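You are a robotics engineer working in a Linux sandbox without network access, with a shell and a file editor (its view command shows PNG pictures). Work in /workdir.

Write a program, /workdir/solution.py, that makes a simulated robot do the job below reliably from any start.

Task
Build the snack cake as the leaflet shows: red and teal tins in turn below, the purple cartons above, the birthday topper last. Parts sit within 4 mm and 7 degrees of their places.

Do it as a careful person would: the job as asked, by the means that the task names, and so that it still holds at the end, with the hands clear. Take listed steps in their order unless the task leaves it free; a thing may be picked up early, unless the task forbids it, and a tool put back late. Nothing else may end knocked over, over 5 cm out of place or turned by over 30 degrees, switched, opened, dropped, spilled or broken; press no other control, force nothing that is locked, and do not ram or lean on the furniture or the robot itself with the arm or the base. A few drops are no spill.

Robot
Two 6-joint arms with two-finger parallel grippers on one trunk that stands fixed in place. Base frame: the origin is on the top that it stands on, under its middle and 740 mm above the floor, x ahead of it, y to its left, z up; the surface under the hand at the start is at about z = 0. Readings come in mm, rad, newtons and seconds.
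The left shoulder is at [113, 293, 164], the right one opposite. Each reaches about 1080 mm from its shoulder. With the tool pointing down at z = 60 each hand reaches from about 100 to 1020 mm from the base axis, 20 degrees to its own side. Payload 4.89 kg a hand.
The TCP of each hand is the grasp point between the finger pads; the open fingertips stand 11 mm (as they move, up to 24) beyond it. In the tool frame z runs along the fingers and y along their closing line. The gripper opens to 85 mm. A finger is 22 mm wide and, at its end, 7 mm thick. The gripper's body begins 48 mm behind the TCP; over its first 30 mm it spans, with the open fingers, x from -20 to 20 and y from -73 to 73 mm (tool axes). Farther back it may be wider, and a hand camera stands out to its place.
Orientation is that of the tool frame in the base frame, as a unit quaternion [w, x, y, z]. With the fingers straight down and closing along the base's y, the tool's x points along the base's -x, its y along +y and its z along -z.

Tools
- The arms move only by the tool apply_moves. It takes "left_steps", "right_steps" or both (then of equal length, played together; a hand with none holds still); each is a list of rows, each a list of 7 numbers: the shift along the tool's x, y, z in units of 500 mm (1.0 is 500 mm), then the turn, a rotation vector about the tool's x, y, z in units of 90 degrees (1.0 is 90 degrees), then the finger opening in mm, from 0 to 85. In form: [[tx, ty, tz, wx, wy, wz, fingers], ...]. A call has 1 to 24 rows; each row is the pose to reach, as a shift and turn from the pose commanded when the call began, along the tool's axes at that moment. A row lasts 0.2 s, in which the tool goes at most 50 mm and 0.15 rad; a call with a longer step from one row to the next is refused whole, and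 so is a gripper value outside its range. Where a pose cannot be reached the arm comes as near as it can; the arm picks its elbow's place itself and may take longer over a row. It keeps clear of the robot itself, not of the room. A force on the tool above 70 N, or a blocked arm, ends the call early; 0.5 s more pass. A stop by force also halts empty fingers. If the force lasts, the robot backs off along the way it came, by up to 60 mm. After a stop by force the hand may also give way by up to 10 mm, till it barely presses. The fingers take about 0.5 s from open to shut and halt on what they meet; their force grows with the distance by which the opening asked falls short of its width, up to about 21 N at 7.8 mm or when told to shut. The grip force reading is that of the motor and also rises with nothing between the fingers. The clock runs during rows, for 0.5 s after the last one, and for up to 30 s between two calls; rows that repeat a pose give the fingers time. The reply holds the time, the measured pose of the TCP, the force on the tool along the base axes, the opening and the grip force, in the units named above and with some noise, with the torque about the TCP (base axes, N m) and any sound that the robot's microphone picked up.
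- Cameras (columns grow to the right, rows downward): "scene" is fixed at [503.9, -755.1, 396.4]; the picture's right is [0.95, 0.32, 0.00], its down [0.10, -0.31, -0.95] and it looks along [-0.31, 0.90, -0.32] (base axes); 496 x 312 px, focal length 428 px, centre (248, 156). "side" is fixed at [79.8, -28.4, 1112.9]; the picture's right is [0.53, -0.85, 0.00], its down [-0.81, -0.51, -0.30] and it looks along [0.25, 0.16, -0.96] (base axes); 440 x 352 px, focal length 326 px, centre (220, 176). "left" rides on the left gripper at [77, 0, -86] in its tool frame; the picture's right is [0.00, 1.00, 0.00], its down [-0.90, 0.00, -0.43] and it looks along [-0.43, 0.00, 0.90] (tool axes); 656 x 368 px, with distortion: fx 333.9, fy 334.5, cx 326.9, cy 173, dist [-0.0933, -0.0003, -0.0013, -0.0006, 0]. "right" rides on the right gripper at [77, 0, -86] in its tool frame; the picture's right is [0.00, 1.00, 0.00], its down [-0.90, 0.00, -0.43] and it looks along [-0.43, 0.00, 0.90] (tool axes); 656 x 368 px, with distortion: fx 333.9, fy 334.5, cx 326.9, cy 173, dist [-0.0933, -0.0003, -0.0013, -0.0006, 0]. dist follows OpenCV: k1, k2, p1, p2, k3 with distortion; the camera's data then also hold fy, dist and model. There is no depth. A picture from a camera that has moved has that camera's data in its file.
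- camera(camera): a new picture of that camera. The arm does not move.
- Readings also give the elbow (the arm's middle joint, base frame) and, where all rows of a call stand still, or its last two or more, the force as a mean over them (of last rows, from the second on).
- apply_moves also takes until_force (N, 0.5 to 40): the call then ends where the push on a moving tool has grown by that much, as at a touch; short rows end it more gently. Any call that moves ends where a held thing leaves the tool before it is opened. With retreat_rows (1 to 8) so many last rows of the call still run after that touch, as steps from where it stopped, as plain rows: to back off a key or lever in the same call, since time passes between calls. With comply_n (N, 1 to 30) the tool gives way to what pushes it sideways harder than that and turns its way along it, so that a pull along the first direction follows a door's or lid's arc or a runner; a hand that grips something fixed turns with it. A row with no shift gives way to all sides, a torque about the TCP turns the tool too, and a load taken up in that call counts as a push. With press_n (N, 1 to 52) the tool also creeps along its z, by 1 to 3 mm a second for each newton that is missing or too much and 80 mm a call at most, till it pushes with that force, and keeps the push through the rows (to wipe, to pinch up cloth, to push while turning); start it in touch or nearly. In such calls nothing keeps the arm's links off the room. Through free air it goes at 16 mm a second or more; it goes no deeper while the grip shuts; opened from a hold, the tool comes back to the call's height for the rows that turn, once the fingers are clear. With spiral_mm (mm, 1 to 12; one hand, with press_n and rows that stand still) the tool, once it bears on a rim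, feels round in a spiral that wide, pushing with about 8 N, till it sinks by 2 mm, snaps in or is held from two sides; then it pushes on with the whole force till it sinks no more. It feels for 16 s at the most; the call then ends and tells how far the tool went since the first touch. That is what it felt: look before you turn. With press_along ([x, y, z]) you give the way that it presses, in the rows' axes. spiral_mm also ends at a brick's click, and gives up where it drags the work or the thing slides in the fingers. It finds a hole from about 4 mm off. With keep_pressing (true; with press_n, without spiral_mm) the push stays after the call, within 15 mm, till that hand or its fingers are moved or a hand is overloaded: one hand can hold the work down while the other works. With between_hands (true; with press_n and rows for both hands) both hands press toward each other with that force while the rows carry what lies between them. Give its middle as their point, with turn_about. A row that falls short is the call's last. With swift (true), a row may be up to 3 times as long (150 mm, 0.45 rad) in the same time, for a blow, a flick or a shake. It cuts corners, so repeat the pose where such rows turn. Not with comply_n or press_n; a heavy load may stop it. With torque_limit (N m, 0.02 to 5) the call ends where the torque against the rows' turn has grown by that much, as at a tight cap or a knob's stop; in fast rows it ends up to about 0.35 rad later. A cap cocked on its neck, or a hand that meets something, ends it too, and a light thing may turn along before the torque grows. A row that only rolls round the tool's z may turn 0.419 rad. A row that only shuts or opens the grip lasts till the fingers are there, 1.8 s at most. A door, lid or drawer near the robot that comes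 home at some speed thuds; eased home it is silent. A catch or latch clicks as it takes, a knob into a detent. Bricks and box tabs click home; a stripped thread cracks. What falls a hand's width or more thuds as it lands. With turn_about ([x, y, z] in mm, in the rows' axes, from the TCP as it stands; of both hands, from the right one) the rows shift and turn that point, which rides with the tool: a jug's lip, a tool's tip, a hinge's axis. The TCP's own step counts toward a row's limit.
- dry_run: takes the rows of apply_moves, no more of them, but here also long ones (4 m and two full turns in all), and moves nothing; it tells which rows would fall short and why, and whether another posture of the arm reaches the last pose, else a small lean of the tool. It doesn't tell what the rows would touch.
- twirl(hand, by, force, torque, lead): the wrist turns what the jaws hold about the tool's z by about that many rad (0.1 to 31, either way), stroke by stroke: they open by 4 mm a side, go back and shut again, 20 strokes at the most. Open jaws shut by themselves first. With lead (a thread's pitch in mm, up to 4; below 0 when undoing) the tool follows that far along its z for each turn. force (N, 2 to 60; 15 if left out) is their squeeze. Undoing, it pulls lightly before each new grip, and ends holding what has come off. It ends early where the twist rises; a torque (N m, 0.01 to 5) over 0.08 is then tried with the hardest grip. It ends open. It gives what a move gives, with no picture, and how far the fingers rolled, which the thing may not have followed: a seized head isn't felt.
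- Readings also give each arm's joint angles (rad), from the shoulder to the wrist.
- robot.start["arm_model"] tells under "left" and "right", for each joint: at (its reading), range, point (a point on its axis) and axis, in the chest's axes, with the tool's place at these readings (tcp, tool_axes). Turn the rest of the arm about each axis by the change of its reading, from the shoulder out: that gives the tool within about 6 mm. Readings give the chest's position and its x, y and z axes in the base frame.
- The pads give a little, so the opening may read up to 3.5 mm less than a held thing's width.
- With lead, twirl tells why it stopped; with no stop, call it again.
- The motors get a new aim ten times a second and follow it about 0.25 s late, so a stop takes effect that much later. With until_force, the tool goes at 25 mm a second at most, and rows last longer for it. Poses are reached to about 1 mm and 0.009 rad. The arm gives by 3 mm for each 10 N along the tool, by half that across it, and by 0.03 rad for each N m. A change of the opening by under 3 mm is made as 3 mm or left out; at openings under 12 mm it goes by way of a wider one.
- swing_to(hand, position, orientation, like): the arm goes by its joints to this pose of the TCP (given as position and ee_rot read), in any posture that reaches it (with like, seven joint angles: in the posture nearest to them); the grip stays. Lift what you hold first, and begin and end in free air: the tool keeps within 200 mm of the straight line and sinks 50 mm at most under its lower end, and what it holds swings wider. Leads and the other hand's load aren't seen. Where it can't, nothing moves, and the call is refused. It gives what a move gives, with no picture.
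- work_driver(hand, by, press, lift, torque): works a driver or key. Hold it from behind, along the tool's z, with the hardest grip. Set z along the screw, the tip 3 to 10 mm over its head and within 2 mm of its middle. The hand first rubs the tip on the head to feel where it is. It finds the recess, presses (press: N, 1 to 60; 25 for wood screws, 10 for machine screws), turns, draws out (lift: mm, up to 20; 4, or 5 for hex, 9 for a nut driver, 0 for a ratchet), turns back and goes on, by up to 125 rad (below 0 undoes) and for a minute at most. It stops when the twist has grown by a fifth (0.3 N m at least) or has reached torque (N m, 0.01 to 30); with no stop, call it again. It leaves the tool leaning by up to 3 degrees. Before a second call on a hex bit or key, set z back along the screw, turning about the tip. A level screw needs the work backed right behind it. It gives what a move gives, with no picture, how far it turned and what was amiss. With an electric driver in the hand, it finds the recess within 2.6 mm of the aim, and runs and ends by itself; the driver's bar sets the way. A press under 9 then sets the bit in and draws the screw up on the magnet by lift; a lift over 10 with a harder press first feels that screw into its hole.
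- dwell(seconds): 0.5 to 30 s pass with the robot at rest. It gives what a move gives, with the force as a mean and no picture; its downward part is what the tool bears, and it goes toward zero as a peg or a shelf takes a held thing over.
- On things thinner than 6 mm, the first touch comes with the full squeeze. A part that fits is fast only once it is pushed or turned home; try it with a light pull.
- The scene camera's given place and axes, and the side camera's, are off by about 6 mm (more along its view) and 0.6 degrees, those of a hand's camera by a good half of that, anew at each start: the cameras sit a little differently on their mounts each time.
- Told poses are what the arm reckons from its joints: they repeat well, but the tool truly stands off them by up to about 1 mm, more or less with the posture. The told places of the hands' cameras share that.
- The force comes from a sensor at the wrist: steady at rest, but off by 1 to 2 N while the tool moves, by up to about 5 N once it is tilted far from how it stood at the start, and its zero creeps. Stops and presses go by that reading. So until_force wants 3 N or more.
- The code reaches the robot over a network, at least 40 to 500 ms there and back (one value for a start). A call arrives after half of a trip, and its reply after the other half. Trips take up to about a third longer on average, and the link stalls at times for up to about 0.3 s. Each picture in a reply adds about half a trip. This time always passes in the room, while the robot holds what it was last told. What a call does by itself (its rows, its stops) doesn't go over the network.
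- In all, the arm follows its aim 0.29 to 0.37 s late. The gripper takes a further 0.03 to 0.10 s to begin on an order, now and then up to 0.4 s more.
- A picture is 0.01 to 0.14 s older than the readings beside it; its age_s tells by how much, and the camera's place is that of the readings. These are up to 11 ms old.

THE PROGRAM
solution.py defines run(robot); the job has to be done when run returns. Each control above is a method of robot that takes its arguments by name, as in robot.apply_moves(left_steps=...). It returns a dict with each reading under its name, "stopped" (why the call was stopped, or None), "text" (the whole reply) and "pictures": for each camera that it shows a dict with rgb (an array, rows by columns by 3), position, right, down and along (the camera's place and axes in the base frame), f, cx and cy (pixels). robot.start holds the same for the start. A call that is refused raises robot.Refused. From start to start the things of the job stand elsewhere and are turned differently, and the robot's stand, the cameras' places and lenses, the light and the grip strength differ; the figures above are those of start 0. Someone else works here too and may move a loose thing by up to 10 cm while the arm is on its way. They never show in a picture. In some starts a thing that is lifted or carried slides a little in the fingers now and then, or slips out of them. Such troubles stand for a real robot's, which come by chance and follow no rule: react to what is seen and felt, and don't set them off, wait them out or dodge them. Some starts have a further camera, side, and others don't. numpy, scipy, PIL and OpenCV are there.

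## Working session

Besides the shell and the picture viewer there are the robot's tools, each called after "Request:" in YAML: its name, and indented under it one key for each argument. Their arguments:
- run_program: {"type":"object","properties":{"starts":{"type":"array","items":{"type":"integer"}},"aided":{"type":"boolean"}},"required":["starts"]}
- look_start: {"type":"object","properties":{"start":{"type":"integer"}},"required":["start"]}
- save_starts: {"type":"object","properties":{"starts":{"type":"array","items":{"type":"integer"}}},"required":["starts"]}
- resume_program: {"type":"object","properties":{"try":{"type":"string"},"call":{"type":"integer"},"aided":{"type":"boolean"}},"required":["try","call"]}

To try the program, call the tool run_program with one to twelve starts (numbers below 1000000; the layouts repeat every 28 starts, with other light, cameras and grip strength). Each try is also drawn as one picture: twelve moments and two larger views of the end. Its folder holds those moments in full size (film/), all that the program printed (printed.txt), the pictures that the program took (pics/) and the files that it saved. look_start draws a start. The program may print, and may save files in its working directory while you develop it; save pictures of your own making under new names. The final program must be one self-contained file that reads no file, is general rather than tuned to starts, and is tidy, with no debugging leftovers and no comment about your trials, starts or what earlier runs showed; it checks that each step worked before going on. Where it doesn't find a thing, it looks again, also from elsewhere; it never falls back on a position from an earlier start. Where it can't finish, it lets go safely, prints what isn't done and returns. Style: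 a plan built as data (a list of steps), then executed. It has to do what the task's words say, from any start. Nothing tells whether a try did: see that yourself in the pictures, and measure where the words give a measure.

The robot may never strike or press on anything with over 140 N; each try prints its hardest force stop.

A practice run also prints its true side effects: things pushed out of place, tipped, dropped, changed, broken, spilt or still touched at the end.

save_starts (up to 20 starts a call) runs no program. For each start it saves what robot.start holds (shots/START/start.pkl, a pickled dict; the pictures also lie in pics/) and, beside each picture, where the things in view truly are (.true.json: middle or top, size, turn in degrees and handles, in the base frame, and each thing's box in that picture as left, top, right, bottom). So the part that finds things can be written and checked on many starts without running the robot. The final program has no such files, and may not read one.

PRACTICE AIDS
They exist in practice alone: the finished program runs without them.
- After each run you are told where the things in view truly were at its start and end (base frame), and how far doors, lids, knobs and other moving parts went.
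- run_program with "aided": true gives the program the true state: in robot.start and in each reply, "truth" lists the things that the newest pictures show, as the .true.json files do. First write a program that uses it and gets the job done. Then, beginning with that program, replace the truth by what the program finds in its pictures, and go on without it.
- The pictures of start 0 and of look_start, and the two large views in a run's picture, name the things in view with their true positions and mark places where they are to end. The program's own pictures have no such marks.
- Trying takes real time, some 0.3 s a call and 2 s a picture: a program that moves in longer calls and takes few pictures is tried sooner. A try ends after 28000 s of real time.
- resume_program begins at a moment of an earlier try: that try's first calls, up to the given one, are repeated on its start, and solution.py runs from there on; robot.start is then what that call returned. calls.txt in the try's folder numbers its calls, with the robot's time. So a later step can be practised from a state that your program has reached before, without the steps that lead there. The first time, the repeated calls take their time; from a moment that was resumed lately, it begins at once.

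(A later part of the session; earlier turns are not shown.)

Request:
run_program:
  starts: [15]
  aided: true

```text
start 15: the program ran to its end; ended at 83 s after 43 calls; force stops 0; side effects: cake tin2 broken; cake tin3 broken; cake carton1 broken; picture: runs/045_start15/film.png
truly, at the start (base frame, mm): round cake board middle [377.0, 9.0, 19.0], turned -87.0 degrees; square pillar middle [439.0, 148.0, 52.0], turned -92.0 degrees; red wafer roll tin middle [184.0, 107.0, 45.0], turned 0.0 degrees; teal wafer roll tin middle [192.0, 238.0, 45.0], turned 78.0 degrees; red wafer roll tin middle [287.0, 265.0, 45.0], turned -125.0 degrees; teal wafer roll tin middle [350.0, 164.0, 45.0], turned -58.0 degrees; red wafer roll tin middle [484.0, 426.0, 45.0], turned -51.0 degrees; teal wafer roll tin middle [597.0, 263.0, 45.0], turned -82.0 degrees; middle tier middle [386.0, -225.0, 42.0], turned 5.0 degrees; plum drop carton middle [201.0, 47.0, 31.0], turned -151.0 degrees; plum drop carton middle [94.0, -92.0, 31.0], turned -176.0 degrees; plum drop carton middle [144.0, 6.0, 31.0], turned 87.0 degrees; plum drop carton middle [217.0, -191.0, 31.0], turned 15.0 degrees; top tier middle [203.0, -285.0, 22.0], turned 48.0 degrees; birthday topper middle [447.0, 227.0, 57.0], turned -96.0 degrees; ceiling light switch rocker middle [734.0, 400.0, 403.0], turned to 7.0 degrees (shut -7.0, open 7.0)
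truly, at the end (base frame, mm): round cake board middle [377.0, 9.0, 19.0], turned -87.0 degrees; square pillar middle [439.0, 148.0, 52.0], turned -92.0 degrees; red wafer roll tin middle [184.0, 107.0, 45.0], turned 0.0 degrees; teal wafer roll tin middle [192.0, 238.0, 45.0], turned 78.0 degrees; red wafer roll tin middle [287.0, 265.0, 45.0], turned -125.0 degrees; teal wafer roll tin middle [351.0, 164.0, 45.0], turned -57.0 degrees; red wafer roll tin middle [484.0, 426.0, 45.0], turned -51.0 degrees; teal wafer roll tin middle [597.0, 263.0, 45.0], turned -82.0 degrees; middle tier middle [386.0, -225.0, 42.0], turned 5.0 degrees; plum drop carton middle [201.0, 47.0, 31.0], turned -151.0 degrees; plum drop carton middle [94.0, -92.0, 31.0], turned -176.0 degrees; plum drop carton middle [144.0, 6.0, 31.0], turned 87.0 degrees; plum drop carton middle [217.0, -191.0, 31.0], turned 15.0 degrees; top tier middle [203.0, -285.0, 22.0], turned 48.0 degrees; birthday topper middle [447.0, 227.0, 57.0], turned -96.0 degrees; topper holder middle [447.0, 227.0, 15.0], turned 84.0 degrees
truly, parts that move: ceiling light switch rocker turns from -7 (shut) to 7 (open) degrees: 7 at the start, 7 to 7 on the way, 7 at the end
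red tin [184. 107.] 3 39.3 0.0 stopped in row 2 (left hand): the held thing left the tool; the commanded pose is now the measured one []
teal tin [192. 238.] 5 39.3 10.0 None []
red tin [287. 265.] 8 36.0 8.5 None []
teal tin [350. 164.] 14 31.3 14.6 None []
carton [201.  47.] 4 34.0 4.7 None []
carton [ 94. -92.] 14 27.2 22.2 None []
```

```bash
cd /workdir; wc -l src/*.py; cat src/00_head.py src/10_maths.py src/20_parts.py src/30_body.py
```

```text
   12 src/00_head.py
   57 src/10_maths.py
  145 src/20_parts.py
  120 src/30_body.py
  261 src/40_vision.py
  135 src/45_find.py
   81 src/47_track.py
  368 src/50_arm.py
   65 src/60_grips.py
  177 src/70_cell.py
   32 src/80_plan.py
  365 src/90_build.py
 1818 total
"""Builds the snack cake that the leaflet shows."""
import copy
import heapq
import itertools
import math
from dataclasses import dataclass, field, replace

import cv2
import numpy as np
from numpy.linalg import norm
from scipy import ndimage
from scipy.spatial.transform import Rotation
# ---------------------------------------------------------------- poses

UP = np.array([0.0, 0.0, 1.0])


def spin(axis, degrees):
    return Rotation.from_euler(axis, degrees, degrees=True).as_matrix()


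def pose(at=(0, 0, 0), turn=None):
    """A 4 x 4 pose from a place (mm) and a rotation matrix."""
    T = np.eye(4)
    T[:3, 3] = at
    if turn is not None:
        T[:3, :3] = turn
    return T


def inverse(T):
    return pose(-T[:3, :3].T @ T[:3, 3], T[:3, :3].T)


def carried(T, points):
    return points @ T[:3, :3].T + T[:3, 3]


def shifted(T, by):
    return pose(T[:3, 3] + by, T[:3, :3])


def nudged(T, delta):
    """T shifted by delta[:3] and turned about its own origin by delta[3:]."""
    return pose(T[:3, 3] + delta[:3], Rotation.from_rotvec(delta[3:]).as_matrix() @ T[:3, :3])


def change(A, B):
    """The nudge that takes pose A to pose B."""
    return np.r_[B[:3, 3] - A[:3, 3], Rotation.from_matrix(B[:3, :3] @ A[:3, :3].T).as_rotvec()]


def between(A, B, step=8.0):
    """Poses along the straight way from A to B, both included."""
    delta = change(A, B)
    count = int(max(norm(delta[:3]), 150 * norm(delta[3:])) / step) + 1
    return [nudged(A, delta * k / count) for k in range(count + 1)]


def heading(T):
    return math.degrees(math.atan2(T[1, 0], T[0, 0]))


def lean(T):
    return math.degrees(math.acos(np.clip(T[2, 2], -1, 1)))


def wrapped(angle, period=360.0):
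    return (angle + period / 2) % period - period / 2
# ---------------------------------------------------------------- shapes of the things

@dataclass(eq=False)
class Solid:
    """A box, or a cylinder along its own z; with a bore it is an open socket."""
    round: bool
    half: np.ndarray
    frame: np.ndarray
    paint: tuple = ("dark", "dark")
    bore: np.ndarray = None

    def moved(self, T):
        return Solid(self.round, self.half, T @ self.frame, self.paint, self.bore)

    def distance(self, points):
        """Signed distance of points from the filled solid."""
        p = np.abs((points - self.frame[:3, 3]) @ self.frame[:3, :3])
        if self.round:
            d = np.stack([np.hypot(p[:, 0], p[:, 1]) - self.half[0], p[:, 2] - self.half[2]], 1)
        else:
            d = p - self.half
        return norm(np.maximum(d, 0), axis=1) + np.minimum(d.max(1), 0)

    def skin(self, step=12.0):
        """Points on the outline of the solid."""
        x, y, z = (np.linspace(-h, h, int(2 * h / step) + 2) for h in self.half)
        if self.round:
            angles = np.linspace(0, 2 * np.pi, int(6.3 * self.half[0] / step) + 4, endpoint=False)
            ring = self.half[0] * np.c_[np.cos(angles), np.sin(angles)]
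        else:
            ring = [(a, b) for a in x for b in y if abs(a) == x[-1] or abs(b) == y[-1]]
        return carried(self.frame, np.array([(a, b, c) for a, b in ring for c in z]))


def box(width, depth, z0, z1, paint="dark", at=None, bore=None, is_round=False):
    frame = (pose() if at is None else at) @ pose((0, 0, (z0 + z1) / 2))
    paint = (paint, paint) if isinstance(paint, str) else paint
    bore = None if bore is None else np.array([*bore, z1 - z0]) / 2
    return Solid(is_round, np.array([width, depth, z1 - z0]) / 2, frame, paint, bore)


def drum(diameter, z0, z1, paint="dark", at=None, bore=None):
    return box(diameter, diameter, z0, z1, paint, at, bore and (bore, bore), True)


def around(radius, angle, z=0.0):
    return pose(turn=spin("z", angle)) @ pose((radius, 0, z))


@dataclass(eq=False)
class Kind:
    """A sort of thing. Its frame lies in the middle of its foot, z up.

    looks: its coloured solids; hull: the solids that hands keep clear of;
    tell: the solid by whose colour it is found;
    period: the turn about z after which it looks the same (0: any);
    holds: (turn of the closing line from y, width, height of the pads' middle, shift along x);
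    rests: the poses, besides upright, in which it can lie on the table;
    tilt: the hand's lean about its closing line that shows the held thing best;
    faced: it has a front that should keep facing the same way;
    soft: a hard grip would dent it;
    foot: the height of its frame as it stands ready.
    """
    name: str
    looks: list
    hull: list
    tell: Solid
    period: float
    holds: tuple = ()
    rests: tuple = ()
    tilt: float = 0.0
    faced: bool = False
    soft: bool = False
    foot: float = 0.0


def on_side(axis, degrees, half_width, half_length):
    return pose((0, 0, half_width), spin(axis, degrees)) @ pose((0, 0, -half_length))


def tin(colour):
    looks = [drum(41.4, 0, 10, "white"), drum(41.4, 10, 76.5, colour),
             drum(41.4, 76.5, 82.7, "white"), drum(41.7, 82.7, 89, colour)]
    return Kind(colour + " tin", looks, [drum(42, 0, 89)], drum(42, 10, 89, colour), 0,
                ((0, 42, 75, 0),), (on_side("y", 90, 21, 44.5),), soft=True)


DISC = ("gold", "pink")
TIN_ANGLES, CARTON_ANGLES = range(0, 360, 60), range(0, 360, 90)
TOPPER_DISC = pose((0, 0, 72), spin("x", 90))
SHEET = pose(turn=spin("y", 27)) @ pose((2, 0, 0))

BOARD = Kind(
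    "board",
    [drum(199.6, 0, 16, DISC), box(39, 39, 16, 38.3, "white", bore=(31.4, 31.4))]
    + [drum(49.4, 16, 28.3, "white", around(68, a), 43.3) for a in TIN_ANGLES],
    [drum(200, 0, 16), drum(186, 16, 28), box(39, 39, 16, 38)],
    drum(200, 12, 16, "gold"), 180)
PILLAR = Kind(
    "pillar", [box(30, 30, 0, 90, "white"), box(15.8, 15.8, 90, 101, "wood")],
    [box(30, 30, 0, 90), box(16, 16, 90, 104)], box(16, 16, 90, 103, "wood"), 90,
    ((0, 30, 76, 0),), (on_side("y", 90, 15, 52),))
RED_TIN, TEAL_TIN = tin("red"), tin("teal")
MIDDLE_TIER = Kind(
    "middle tier",
    [drum(144, 0, 6, DISC), box(26, 26, 6, 70, "white"), box(15.8, 15.8, 70, 80, "wood")]
    + [box(27.1, 43.3, 6, 16.1, "white", around(50, a), (21.3, 37.1)) for a in CARTON_ANGLES],
    [drum(144, 0, 6), box(26, 26, 6, 70), box(16, 16, 70, 83)]
    + [box(27, 43, 6, 16, at=around(50, a)) for a in CARTON_ANGLES],
    drum(144, 2, 6, "gold"), 90, ((0, 26, 52, 0),))
CARTON = Kind(
    "carton", [box(35.7, 19.6, 0, 62, "purple")], [box(36, 20, 0, 62)],
    box(36, 20, 0, 62, "purple"), 180,
    ((0, 20, 48, 0), (90, 36, 48, 0), (0, 20, 48, 7), (0, 20, 48, -7)),
    (on_side("y", 90, 18, 31), on_side("x", 90, 10, 31)), soft=True)
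TOP_TIER = Kind(
    "top tier", [drum(92, 0, 6, DISC), box(26, 26, 6, 21, "white"), drum(19.8, 21, 44.3, "pink")],
    [drum(92, 0, 6), box(26, 26, 6, 21), drum(20, 21, 44)], drum(92, 2, 6, "gold"), 90,
    ((0, 26, 27, 0),))
TOPPER = Kind(
    "topper", [drum(63.8, -2.3, 2.3, "yellow", TOPPER_DISC), drum(5, 0, 41, "wood")],
    [drum(64, -2.5, 2.5, at=TOPPER_DISC), drum(5, 0, 41)],
    drum(64, -2.5, 2.5, "gold", TOPPER_DISC), 180, ((0, 5, 84, 0),), tilt=-30, faced=True, foot=5)
HOLDER = Kind("holder", [box(60, 50, 0, 30, "wood")], [box(60, 50, 0, 30)], None, 180)
TOPPER_IN_HOLDER = replace(TOPPER, looks=TOPPER.looks + [box(60, 50, -5, 25, "wood")])
LEAFLET = Kind(
    "leaflet", [box(2, 420, 0, 297, "paper", SHEET)],
    [box(6, 434, 0, 299, at=SHEET), box(120, 434, 0, 140, at=pose((135, 0, 0)))],
    box(2, 420, 0, 297, "paper", SHEET), 360)


@dataclass(eq=False)
class Thing:
    kind: Kind
    pose: np.ndarray

    def solids(self, which):
        return [s.moved(self.pose) for s in getattr(self.kind, which)]


def assembly(parts):
    """The kind of a board with parts on it; these are things in the board's frame."""
    return replace(BOARD, name="cake", period=360,
                   looks=[solid for part in parts for solid in part.solids("looks")],
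                   hull=[solid for part in parts for solid in part.solids("hull")])
# ---------------------------------------------------------------- the robot's body

UPPER_ARM, FOREARM, WRIST_OFFSET, WRIST_LINK, HAND_LENGTH = 425.0, 392.0, 134.0, 100.0, 242.0
TOOL_DOWN = np.diag([-1.0, 1.0, -1.0])
CAMERA = pose((76.8, 0, -87.1), spin("y", -25.486) @ spin("z", 90))
WIDE_OPEN, PAD_LENGTH = 85.0, 37.5
SHOULDER, UPPER, LOWER, WRIST, HAND = range(5)
RODS = np.array([(SHOULDER, 60, 4), (SHOULDER, 87, 3), (UPPER, 52, 9), (UPPER, 84, 3),
                 (LOWER, 64, 3), (LOWER, 42, 10), (LOWER, 54, 3),
                 (WRIST, 48, 4), (WRIST, 46, 5), (WRIST, 43, 5)])
ROD_LIMBS, ROD_RADII, ROD_BEADS = RODS.T
MAST = drum(66, 40, 700, at=pose((0, 0, 90), spin("y", -15)))
MAST_FOOT = [drum(100, 0, 47), drum(84, 47, 80), box(182, 52, 78, 100, at=pose((-26, 0, 0))),
             drum(46, 0, 40, at=pose((0, 0, 90), spin("y", -15)))]


def fingertip(gap):
    """How far the fingertips stand beyond the TCP at this opening."""
    return min(24.0, math.sqrt(57.15 ** 2 - (gap / 2 - 4.9) ** 2) - 32.0)


def hand_beads(gap):
    """Spheres (x, y, z, radius; tool frame) that cover the hand."""
    tip, inner = fingertip(gap), gap / 2
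    knuckle, elbow = np.array([inner + 26, tip - 47]), np.array([57 + gap / 10, -62 - gap / 3.5])
    finger = [(x, inner + y, tip - z, 0) for x in (-11, -4, 4, 11)
              for y, z in ((0, 0), (7, 0), (13, 7), (0, 12), (13, 20), (0, 25), (14, 33))]
    for x in (-7, 7):
        finger += [(x, inner + 8, tip - 43, 7), (x, inner + 17, tip - 45, 7)]
        finger += [(x, *(knuckle + (elbow - knuckle) * k / 4), 8) for k in range(5)]
        finger += [(1.7 * x, (inner + 21) / 2, (tip - 125) / 2, 8)]
    body = [(0, y, z, 21) for y in (-22, 0, 22) for z in (-68, -88)]
    body += [(0, 0, -122, 42), (80, 0, -98, 22), (55, 0, -112, 12), (-43, 0, -94, 18),
             (-43, 0, -110, 18)]
    return np.array(finger + [(x, -y, z, r) for x, y, z, r in finger] + body, float)


def finger_solids(gap):
    """The fingers as they stand in the hand camera's way (tool frame)."""
    tip, solids = fingertip(gap), []
    for side in (-1, 1):
        solids += [box(24, 14, tip - 40, tip + 1, at=pose((0, side * (gap / 2 + 6.5), 0))),
                   box(40, 44, tip - 80, tip - 37, at=pose((0, side * (gap / 2 + 15), 0)))]
    return solids


def rod_distance(points, a, b):
    """Distance of points (n, m, 3) from the segments a-b (n, 3)."""
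    p, d = points - a[:, None], (b - a)[:, None]
    t = np.clip((p * d).sum(2) / (d * d).sum(2), 0, 1)
    return norm(p - t[..., None] * d, axis=2)


class Linkage:
    """Kinematics of one arm; the left one is the mirror image of the right one."""

    def __init__(self, model, chest):
        self.shoulder = np.array(model["point"][0]) + chest
        self.mirror = np.array([1.0, model["axis"][0][2], 1.0])
        self.limits = np.delete(np.array(model["range"]), 2, 0) + (0.04, -0.04)
        at = pose((*self.shoulder[:2], 0))
        self.foot = [drum(170, 0, 80, at=at), drum(146, 80, 245, at=at)]

    def facing(self, point):
        """The turn of the shoulder with which the hand hangs over a point."""
        x, y, _ = (point - self.shoulder) * self.mirror
        return math.atan2(y, x) - math.asin(min(WRIST_OFFSET / math.hypot(x, y), 1))

    def joints(self, poses):
        """Joint angles (n, 6) for tool poses; rows of nan where there are none."""
        T = np.asarray(poses).reshape(-1, 4, 4)
        R = T[:, :3, :3] * self.mirror * self.mirror[:, None]
        wrist = (T[:, :3, 3] - self.shoulder) * self.mirror - HAND_LENGTH * R[:, :, 2]
        with np.errstate(invalid="ignore"):
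            radial = np.sqrt(wrist[:, 0] ** 2 + wrist[:, 1] ** 2 - WRIST_OFFSET ** 2)
            pan = np.arctan2(wrist[:, 1], wrist[:, 0]) - np.arctan2(WRIST_OFFSET, radial)
            c, s, R = np.cos(pan)[:, None], np.sin(pan)[:, None], R @ TOOL_DOWN
            x, y, z = c * R[:, 0] + s * R[:, 1], c * R[:, 1] - s * R[:, 0], R[:, 2]
            pitch, roll = np.arctan2(x[:, 2], z[:, 2]), np.arcsin(-y[:, 2])
            out = radial - WRIST_LINK * np.cos(pitch)
            up = wrist[:, 2] + WRIST_LINK * np.sin(pitch)
            bend = np.arccos((out ** 2 + up ** 2 - UPPER_ARM ** 2 - FOREARM ** 2)
                             / (2 * UPPER_ARM * FOREARM))
            lift = np.arctan2(out, up) - np.arctan2(FOREARM * np.sin(bend),
                                                    UPPER_ARM + FOREARM * np.cos(bend))
        q = np.c_[pan, lift, bend, lift + bend - pitch, np.pi / 2 - roll,
                  -np.arctan2(y[:, 0], y[:, 1])]
        fine = ((q > self.limits[:, 0]) & (q < self.limits[:, 1])).all(1)
        q[~(fine & (bend > 0.3) & (abs(roll) < 1.15) & (radial > 50))] = np.nan
        return q

    def layout(self, q):
        """Tool poses (n, 4, 4) and the ends of the arm's rods (n, 10, 2, 3) for joint angles."""
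        pan, lift, bend, wrist1, wrist2, wrist3 = np.atleast_2d(q).T[:, :, None]
        pitch = lift + bend - wrist1
        out = np.c_[np.cos(pan), np.sin(pan), 0 * pan]
        side = np.cross(UP, out)
        R = Rotation.from_euler("z", pan) * Rotation.from_euler(
            "YXZ", np.c_[pitch, np.pi / 2 - wrist2, -wrist3])
        R = R.as_matrix() @ TOOL_DOWN
        elbow = UPPER_ARM * (np.sin(lift) * out + np.cos(lift) * UP)
        wrist = elbow + FOREARM * (np.sin(lift + bend) * out + np.cos(lift + bend) * UP)
        ahead, knee = np.cos(pitch) * out - np.sin(pitch) * UP, wrist + WRIST_OFFSET * side
        hub, along = knee + WRIST_LINK * ahead, R[:, :, 2]
        upper = [136 * side + share * elbow for share in (0, 0.14, 0.86, 1)]
        lower = [7 * side + elbow + share * (wrist - elbow) for share in (0, 0.2, 0.85, 1)]
        rods = [(38 * side, upper[0]), *zip(upper, upper[1:]), *zip(lower, lower[1:]),
                (wrist + 40 * side, knee), (knee - 10 * ahead, knee + 110 * ahead),
                (hub - 30 * along, hub + 100 * along)]
        T = np.tile(np.eye(4), (len(R), 1, 1))
        T[:, :3, :3] = R * self.mirror * self.mirror[:, None]
        T[:, :3, 3] = (hub + HAND_LENGTH * along) * self.mirror + self.shoulder
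        return T, np.array(rods).transpose(2, 0, 1, 3) * self.mirror + self.shoulder


def rod_beads(rods):
    """Centres (n, m, 3), radii and limbs of spheres that cover the rods."""
    rod = np.repeat(np.arange(len(RODS)), ROD_BEADS)
    t = np.concatenate([np.linspace(0, 1, n) for n in ROD_BEADS])[:, None]
    return rods[:, rod, 0] * (1 - t) + rods[:, rod, 1] * t, ROD_RADII[rod], ROD_LIMBS[rod]
```

```bash
cd /workdir; cat src/40_vision.py src/45_find.py
```

```text
# ---------------------------------------------------------------- pictures

PAINTS = {"table": (1.04, 1, 0.9), "dark": (1, 1, 1), "white": (1, 1, 1), "gold": (1.25, 1, 0.45),
          "pink": (1.5, 1, 1.15), "red": (1.9, 0.5, 0.5), "teal": (0.4, 1.1, 1.15),
          "purple": (1.1, 0.7, 1.7), "wood": (1.2, 1, 0.78), "yellow": (1.25, 1, 0.2),
          "paper": (0.96, 1, 1.08)}
PAINT_NAMES = list(PAINTS)
CHANNELS = np.array([[1, -1, 0], [0.5, 0.5, -1], [0.3, 0.4, 0.3]], np.float32)
CHROMA = np.array(list(PAINTS.values())) @ CHANNELS[:2].T


def span(start, rays, is_round, half):
    """Where rays enter and leave the endless prism of a solid's cross-section."""
    if is_round:
        a, b = (rays[:, :2] ** 2).sum(1), rays[:, :2] @ start[:2]
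        root = np.sqrt(b * b - a * (start[:2] @ start[:2] - half[0] ** 2))
        return (-b - root) / a, (root - b) / a
    near, far = (-half[:2] - start[:2]) / rays[:, :2], (half[:2] - start[:2]) / rays[:, :2]
    return np.minimum(near, far).max(1), np.maximum(near, far).min(1)


def cast(eye, rays, solids):
    """For each unit ray: the distance to what it meets, its paint and whether that is a top."""
    depth = np.full(len(rays), np.inf)
    paint, top = np.zeros(len(rays), int), np.zeros(len(rays), bool)
    for solid in solids:
        to, size = solid.frame[:3, 3] - eye, norm(solid.half)
        near = np.flatnonzero(rays @ to > math.sqrt(max(to @ to - size ** 2, 0)) - 1e-6)
        if not len(near):
            continue
        start, d = -to @ solid.frame[:3, :3], rays[near] @ solid.frame[:3, :3]
        with np.errstate(all="ignore"):
            enter, leave = span(start, d, solid.round, solid.half)
            ends = (solid.half[2] * np.array([[-1], [1]]) - start[2]) / d[:, 2]
            on_end, hit = ends.min(0) > enter, np.maximum(enter, ends.min(0))
            if solid.bore is not None:
                a, b = span(start, d, solid.round, solid.bore)
                hollow = (hit > a) & (hit < b)
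                hit, on_end = np.where(hollow, b, hit), on_end & ~hollow
            met = (hit < np.minimum(leave, ends.max(0))) & (hit < depth[near]) & (hit > 0)
        near, on_end = near[met], on_end[met]
        depth[near], top[near] = hit[met], on_end & (solid.frame[2, 2] > 0.9)
        paint[near] = np.where(on_end, *(PAINT_NAMES.index(p) for p in solid.paint))
    return depth, paint, top


def edge_points(solid, eye, step):
    """Points on a solid's edges and outline as seen from eye, and the edges' directions."""
    def spread(half):
        count = int(2 * half / step) + 1
        return (np.arange(count) + 0.5) / count * 2 - 1

    rows = []
    for half in (solid.half, solid.bore)[:1 if solid.bore is None else 2]:
        if solid.round:
            angle = np.pi * spread(np.pi * half[0])
            c, s, o = np.cos(angle), np.sin(angle), 0 * angle
            rows += [np.c_[c * half[0], s * half[0], o + z, -s, c, o] for z in (-half[2], half[2])]
            continue
        for axis, u, v in itertools.product(range(3), (-1, 1), (-1, 1)):
            w = spread(half[axis] - 0.5)[:, None] * (1 - 0.5 / half[axis])
            along = np.eye(3)[axis]
            rows.append(np.c_[(w * along + np.roll((0, u, v), axis)) * half, along + 0 * w])
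    x, y, _ = carried(inverse(solid.frame), eye)
    radius, off_axis = solid.half[0], math.hypot(x, y)
    for side in (-1, 1) if solid.round and off_axis > 1.05 * radius else ():
        angle = math.atan2(y, x) + side * math.acos(radius / off_axis)
        rows.append([(radius * math.cos(angle), radius * math.sin(angle), z, 0, 0, 1)
                     for z in spread(solid.half[2]) * solid.half[2]])
    rows = np.vstack(rows)
    return carried(solid.frame, rows[:, :3]), rows[:, 3:] @ solid.frame[:3, :3].T


@dataclass(eq=False)
class Camera:
    """What is learnt about a hand camera: how it sits on its mount and its colour cast."""
    mount: np.ndarray = field(default_factory=pose)
    gain: np.ndarray = field(default_factory=lambda: np.ones(3))

    def balance(self, views):
        """Sets the gain by the colour of the table between the two arms."""
        spots = np.array([(x, y, 0) for x in range(80, 440, 10) for y in range(-450, 520, 10)])
        rgb = np.vstack([view.lookup(view.rgb, at)[view.lookup(view.free, at) > 0]
                         for view in views for at in [view.pixels(spots)]]) + 1.0
        if len(rgb) > 100:
            self.gain = np.array(PAINTS["table"]) / np.median(rgb / rgb[:, 1:2], 0)


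class View:
    """A hand camera's picture; free marks where the robot does not stand in the way."""

    def __init__(self, picture, camera, gap, beads):
        axes = np.array([picture["right"], picture["down"], picture["along"]]).T
        self.told = pose(picture["position"], Rotation.from_matrix(axes).as_matrix())
        self.tool = self.told @ inverse(CAMERA)
        self.camera, self.rgb, self.dist = camera, picture["rgb"], picture["dist"]
        self.focal = np.array([picture["f"], picture["fy"]])
        self.centre = np.array([picture["cx"], picture["cy"]]) - 0.5
        self.free = np.zeros(self.rgb.shape[:2], np.uint8)
        self.free[3:-3, 3:-3] = 1
        for solid in finger_solids(gap):
            corners = self.pixels(solid.moved(self.tool).skin(), wide=True)
            cv2.fillConvexPoly(self.free, cv2.convexHull(corners.astype(np.int32)), 0)
        for middle, bead in zip(self.pixels(beads[:, :3], wide=True), beads):
            depth = (bead[:3] - self.eye) @ self.pose[:3, 2]
            if depth > bead[3] and abs(middle).max() < 900:
                cv2.circle(self.free, middle.astype(int), int(self.focal[0] * bead[3] / depth), 0, -1)

    @property
    def pose(self):
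        return self.told @ self.camera.mount

    @property
    def eye(self):
        return self.pose[:3, 3]

    def imagined(self, tool):
        """The view that the same camera would have from another tool pose."""
        view = copy.copy(self)
        view.told = tool @ CAMERA
        return view

    def channels(self):
        """Two colour differences and the brightness of each pixel."""
        return cv2.transform(self.rgb.astype(np.float32), CHANNELS * self.camera.gain)

    def clarity(self, points):
        """From 0 to 1, how well a small thing at each point would show."""
        rays = self.eye - points
        far = norm(rays, axis=1)
        whole = np.min([self.lookup(self.free, self.pixels(points + by))
                        for by in ((25, 25, 0), (-25, -25, 0), (25, -25, 90), (-25, 25, 90))], 0)
        return whole * np.minimum(500 * rays[:, 2] / far ** 2, 1)

    def pixels(self, points, wide=False):
        """Where points show; those far outside are set off the picture unless wide."""
        p = carried(inverse(self.pose), points)
        x, y = (p[..., :2] / np.maximum(p[..., 2:], 1)).T
        k1, k2, p1, p2, _ = self.dist
        r = np.minimum(x * x + y * y, 2.5)
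        grow = 1 + k1 * r + k2 * r * r
        flat = np.stack([x * grow + 2 * p1 * x * y + p2 * (r + 2 * x * x),
                         y * grow + 2 * p2 * x * y + p1 * (r + 2 * y * y)]).T
        if not wide:
            flat[(r.T >= 2.5) | (p[..., 2] < 20)] = -9
        return np.clip(flat, -9, 9) * self.focal + self.centre

    def lookup(self, image, pixels):
        """Values of an image at the nearest pixels; outside, those of its border."""
        column = np.clip(pixels[..., 0] + 0.5, 0, image.shape[1] - 1).astype(int)
        return image[np.clip(pixels[..., 1] + 0.5, 0, image.shape[0] - 1).astype(int), column]

    def edges(self, thing, scene):
        """A thing's visible edges: points, shifts across them of a pixel, colour steps there."""
        eye, own = self.eye, thing.solids("looks")
        step = 4 * norm(own[-1].frame[:3, 3] - eye) / self.focal[0]
        points, along = map(np.vstack, zip(*(edge_points(s, eye, step) for s in own)))
        once = np.unique(points.round(2), axis=0, return_index=True)[1]
        points, along = points[once], along[once]
        rays = points - eye
        far = norm(rays, axis=1, keepdims=True)
        across = np.cross(rays / far, along)
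        keep = (self.lookup(self.free, self.pixels(points)) > 0) & (norm(across, axis=1) > 0.2)
        points, rays, far, across = points[keep], rays[keep], far[keep], across[keep]
        across *= far / self.focal[0] / norm(across, axis=1, keepdims=True)
        fan = (rays + across * np.array([0, -2.5, -0.7, 0.7, 2.5])[:, None, None]) / far
        solids = own + [s for other in scene if other is not thing for s in other.solids("looks")]
        depth, paint, top = (a.reshape(5, -1) for a in cast(eye, fan.reshape(-1, 3), solids))
        chroma = CHROMA[paint]
        tint = np.c_[chroma[3] - chroma[2], 0 * far]
        faint = norm(tint, axis=1) < 0.2
        tint[faint] = np.outer(top[3] * 0.5 - top[2] * 0.5, (0, 0, 1))[faint]
        plain = (norm(chroma[[1, 4]] - chroma[[2, 3]], axis=2) < 0.15).all(0)
        keep = (depth[0] > far[:, 0] - 1) & plain & tint.any(1)
        return points[keep], across[keep], tint[keep]

    def profiles(self, points, across, tint, reach):
        """How strongly the picture shows each edge at half-pixel offsets within reach."""
        offsets = np.arange(-reach - 3, reach + 3.1, 0.5)
        at = self.pixels(points)
        normal = self.pixels(points + across) - at
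        along = normal[:, ::-1] * (-1, 1)
        spots = (at[:, None] + normal[:, None] * offsets[:, None]).astype(np.float32)
        image = self.channels()
        values = sum(cv2.remap(image, spots + (k * along[:, None]).astype(np.float32), None,
                               cv2.INTER_LINEAR, borderMode=cv2.BORDER_REPLICATE) for k in (-1, 0, 1))
        colour = np.einsum("nkc,nc->nk", values, tint / (tint ** 2).sum(1, keepdims=True))
        slope = ndimage.gaussian_filter1d(colour, 1.6, axis=1, order=1)
        return (8 * slope / (values[..., 2].mean(1, keepdims=True) + 15))[:, 6:-6]


# ---------------------------------------------------------------- fitting shapes to pictures

ON_TABLE = np.array([6, 6, 0.4, 0, 0, 0.2])
MOUNT_SLACK = np.array([3, 3, 3, 0.006, 0.006, 0.006])


def leverage(points, across, frame):
    """Pixels that edges move across themselves for a shift and turn along a frame's axes."""
    push = across / (across ** 2).sum(1, keepdims=True)
    return np.c_[push @ frame[:3, :3], np.cross(points - frame[:3, 3], push) @ frame[:3, :3]]


def peaks(profiles, reach):
    """Offset of the best edge in each profile, and whether there is a clear one."""
    offsets = np.linspace(-reach, reach, profiles.shape[1])[1:-1]
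    a, b, c = profiles[:, :-2], profiles[:, 1:-1], profiles[:, 2:]
    merit = ((b >= a) & (b >= c) & (b > 0.2)) * b * np.exp(-0.5 * (offsets / reach) ** 2)
    best = np.arange(len(merit)), merit.argmax(1)
    fine = 0.25 * (a - c)[best] / np.minimum((a - 2 * b + c)[best], -1e-6)
    return offsets[best[1]] + np.clip(fine, -0.5, 0.5), merit[best] > 0


def voted(profiles, rows, reach):
    """Among many trial moves, the one that lays the most edges on edges of the picture."""
    trials = np.random.default_rng(0).normal(size=(3000, rows.shape[1]))
    trials *= np.linspace(0, 1.3, len(trials))[:, None]
    few = slice(None, None, len(rows) // 400 + 1)
    merit = np.pad(ndimage.gaussian_filter1d(np.clip(profiles[few], 0, 0.6), 2.5), ((0, 0), (1, 1)))
    column = np.clip(2 * (trials @ rows[few].T + reach) + 1.5, 0, merit.shape[1] - 1).astype(int)
    return trials[merit[np.arange(len(merit)), column].mean(1).argmax()]


def fit(things, views, scene, slack=ON_TABLE, frame=None, reach=10, mount_slack=np.zeros(6)):
    """Moves each thing till its edges lie on those in the pictures.

    slack: how far it may be off along and about the axes of frame (default: upright, at the
    thing). With mount_slack, the camera is set right too. Returns the share of the edge points
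    that were found in place, and their number.
    """
    frames = [pose(t.pose[:3, 3]) if frame is None else frame for t in things]
    first, mount = [t.pose for t in things], views[0].camera.mount
    scale = np.r_[np.tile(slack, len(things)), mount_slack]
    move = np.zeros(len(scale))
    for search in (reach, 5, 3, 2):
        rows, profiles = [], []
        for (k, thing), view in itertools.product(enumerate(things), views):
            points, across, tint = view.edges(thing, scene)
            if len(points):
                block = np.zeros((len(points), len(scale)))
                block[:, 6 * k:6 * k + 6] = leverage(points, across, frames[k])
                block[:, -6:] = -leverage(points, across, view.pose)
                rows.append(block * scale)
                profiles.append(view.profiles(points, across, tint, search))
        if not rows:
            return 0.0, 0
        rows, profiles = np.vstack(rows), np.vstack(profiles)
        offsets, found = peaks(profiles, search)
        step = 0 * move
        if search > 5:
            step = voted(profiles, rows, search)
        for _ in range(0 if search > 5 else 6):
            weight = found / (1 + ((offsets - rows @ step) / (0.25 * search)) ** 2)
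            step = np.linalg.solve(rows.T * weight @ rows + np.eye(len(move)),
                                   rows.T @ (weight * offsets) - move)
        move += step
        moves = [nudged(pose(), delta) for delta in (move * scale).reshape(-1, 6)]
        for thing, start, at, by in zip(things, first, frames, moves):
            thing.pose = at @ by @ inverse(at) @ start
        views[0].camera.mount = mount @ moves[-1]
    return float(np.mean(found & (abs(offsets - rows @ step) < 1))), len(rows)
# ---------------------------------------------------------------- finding things in pictures

TABLE_FROM, TABLE_TO = (-30, -560), (670, 1000)
HUES = {"red": (-5, 38, 0.25, 9), "wood": (34, 64, 0.13, 0.5), "gold": (58, 135, 0.15, 9),
        "teal": (-178, -125, 0.2, 9), "purple": (-95, -40, 0.2, 9), "paper": (-160, -70, 0.07, 0.3)}
CREDIBLE, CONVINCING = 1.0, 1.35


def table_grid(step):
    x, y = np.meshgrid(*(np.arange(a, b, step) for a, b in zip(TABLE_FROM, TABLE_TO)))
    return np.c_[x.ravel(), y.ravel(), np.zeros(x.size)]


def painted(view, kind):
    """1 where a view shows the colour of a kind's tell, 0 where not, nan where it can't tell."""
    channels = cv2.GaussianBlur(view.channels(), (0, 0), 1)
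    tint = channels[..., :2] / (channels[..., 2:] + 5) - CHROMA[0].astype(np.float32)
    hue, strength = np.degrees(np.arctan2(tint[..., 1], tint[..., 0])), norm(tint, axis=2)
    low, high, least, most = HUES[kind.tell.paint[0]]
    shown = (hue > low) & (hue < high) & (strength > least) & (strength < most)
    glare = ~shown & (view.rgb[..., :2].min(2) > 238)
    return np.where((view.free > 0) & ~glare, shown, np.float32("nan"))


def covered(view, things):
    """The pixels of a view that the things take up."""
    mask = np.zeros_like(view.free)
    for solid in (solid for thing in things for solid in thing.solids("hull")):
        outline = view.pixels(solid.skin())
        outline = outline[outline[:, 0] > -2000]
        if len(outline):
            cv2.fillConvexPoly(mask, cv2.convexHull(outline.astype(np.int32)), 1)
    return cv2.dilate(mask, np.ones((11, 11), np.uint8)) > 0


def likeness(kind, poses, clues):
    """For each pose: how well the colour in the clues fills the tell and ends at its outline.

    clues maps views to what painted gives. Also returns the share of the tell that each shows.
    """
    tell = kind.tell
    step = tell.half.max() / 2.5
    inner = np.vstack([replace(tell, half=share * tell.half).skin(step) for share in (0.4, 0.8)])
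    wider = replace(tell, half=tell.half + np.minimum(tell.half / 2, 25))
    probes = np.vstack([inner, edge_points(wider, tell.frame[:3, 3], step)[0]])
    points = probes @ poses[:, :3, :3].transpose(0, 2, 1) + poses[:, None, :3, 3]
    values = np.array([view.lookup(clue, view.pixels(points)) for view, clue in clues.items()])
    known, values = ~np.isnan(values), np.nan_to_num(values)
    inside, outside = slice(len(inner)), slice(len(inner), None)
    fill = values[..., inside].sum((0, 2)) / (known[..., inside].sum((0, 2)) + 1)
    spill = (values[..., outside].sum((0, 2)) + 1) / (known[..., outside].sum((0, 2)) + 2)
    return fill - spill, known.mean(2)


def places(kind, rest, clues):
    """The poses, resting this way, whose colours fit best, each with a clear view of it."""
    tell, size = kind.tell.moved(rest), kind.tell.half.max()
    spots = table_grid(np.clip(size / 6, 2.5, 12)) + tell.frame[2, 3] * UP
    spots = spots[np.any([view.lookup(ndimage.maximum_filter(clue > 0, int(size / 5) + 1) * view.free,
                                      view.pixels(spots)) for view, clue in clues.items()], 0)]
    turns = [0] if tell.round and lean(tell.frame) < 1 else range(0, 180, 15)
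    if not len(spots):
        return
    turned = [pose(turn=spin("z", a)) @ shifted(rest, -tell.frame[:3, 3]) for a in turns]
    poses, spots = np.tile(turned, (len(spots), 1, 1)), np.repeat(spots, len(turns), 0)
    poses[:, :3, 3] += spots
    batches = [likeness(kind, batch, clues) for batch in np.array_split(poses, len(poses) // 2000 + 1)]
    scores, shares = (np.concatenate(parts, -1) for parts in zip(*batches))
    scores[shares.max(0) < 0.65] = 0
    for _ in range(3):
        best = scores.argmax()
        if scores[best] < 0.25:
            return
        merits = shares[:, best] ** 4 / norm([view.eye for view in clues] - spots[best], axis=1)
        for k in np.argsort(-merits)[:2]:
            if merits[k] > 0.3 * merits.max():
                yield poses[best], list(clues)[k]
        scores[norm(spots - spots[best], axis=1) < size] = 0


def find_leaflet(clues):
    """The leaflet, by the strip of table that its foot covers in every view; or None."""
    x, y = np.meshgrid(np.arange(380, 700, 4.0), np.arange(TABLE_FROM[1], TABLE_TO[1], 4.0))
    spots = np.dstack([x, y, 0 * x])
    shown = np.array([view.lookup(clue, view.pixels(spots)) for view, clue in clues.items()])
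    paper = np.nansum(2 * shown - 1, 0) / (np.isfinite(shown).sum(0) + 0.2)
    offsets = np.dstack(np.meshgrid(np.arange(-64, 65, 4.0), np.arange(-260, 261, 4.0), 0.0))
    best, merit = None, 0.5
    for turn in np.arange(-10, 10.1, 1):
        depth, side, _ = np.moveaxis(offsets @ spin("z", turn), 2, 0)
        near = (abs(depth) < 18) & (abs(side) < 250)
        strip = near * np.where((depth > 0) & (abs(side) < 210), 1.0, -1.0) / near.sum()
        scores = cv2.filter2D(paper.astype(np.float32), -1, strip, borderType=cv2.BORDER_CONSTANT)
        scores[x > 620] = 0
        if scores.max() > merit:
            best = Thing(LEAFLET, pose(spots.reshape(-1, 3)[scores.argmax()], spin("z", turn)))
            merit = scores.max()
    log("find leaflet", merit, best and best.pose[:3, 3], best and heading(best.pose))
    return best


def find(kind, views, scene, fallen):
    """A thing of this kind that the views show besides those of the scene, or None.

    With fallen it may also lie on its side.
    """
    clues = {view: painted(view, kind) for view in views}
    for view, clue in clues.items():
        clue[(clue > 0) & covered(view, scene)] = np.nan
    if kind is LEAFLET:
        return find_leaflet(clues)
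    best, merit = None, CREDIBLE
    for rest in (pose(kind.foot * UP), *kind.rests * fallen):
        if lean(rest) > 1:
            turns = (0, 180) if kind.tell.half.max() > 10 else range(0, 360, 15)
        else:
            turns = range(0, kind.period or 1, 15) if kind.tell.round and not kind.faced else (0,)
        for place, view in places(kind, rest, clues) if merit < CONVINCING else ():
            pivot = pose((place @ kind.tell.frame)[:3, 3])
            for turn in turns:
                thing = Thing(kind, pivot @ pose(turn=spin("z", turn)) @ inverse(pivot) @ place)
                share, count = fit([thing], [view], scene)
                score = share * count / (count + 10) + likeness(kind, thing.pose[None], clues)[0][0]
                if share > 0.35 and score - lean(rest) / 900 > merit:
                    best, merit = thing, score - lean(rest) / 900
    log("find", kind.name, merit, best and best.pose[:3, 3], best and lean(best.pose))
    return best


def is_gone(thing, view, scene):
    """Whether a view plainly shows that a thing is not where it was."""
    clue = painted(view, thing.kind)
    clue[covered(view, [other for other in scene if other is not thing])] = np.nan
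    score, share = likeness(thing.kind, thing.pose[None], {view: clue})
    return share.max() > 0.6 and score[0] < 0.2
```

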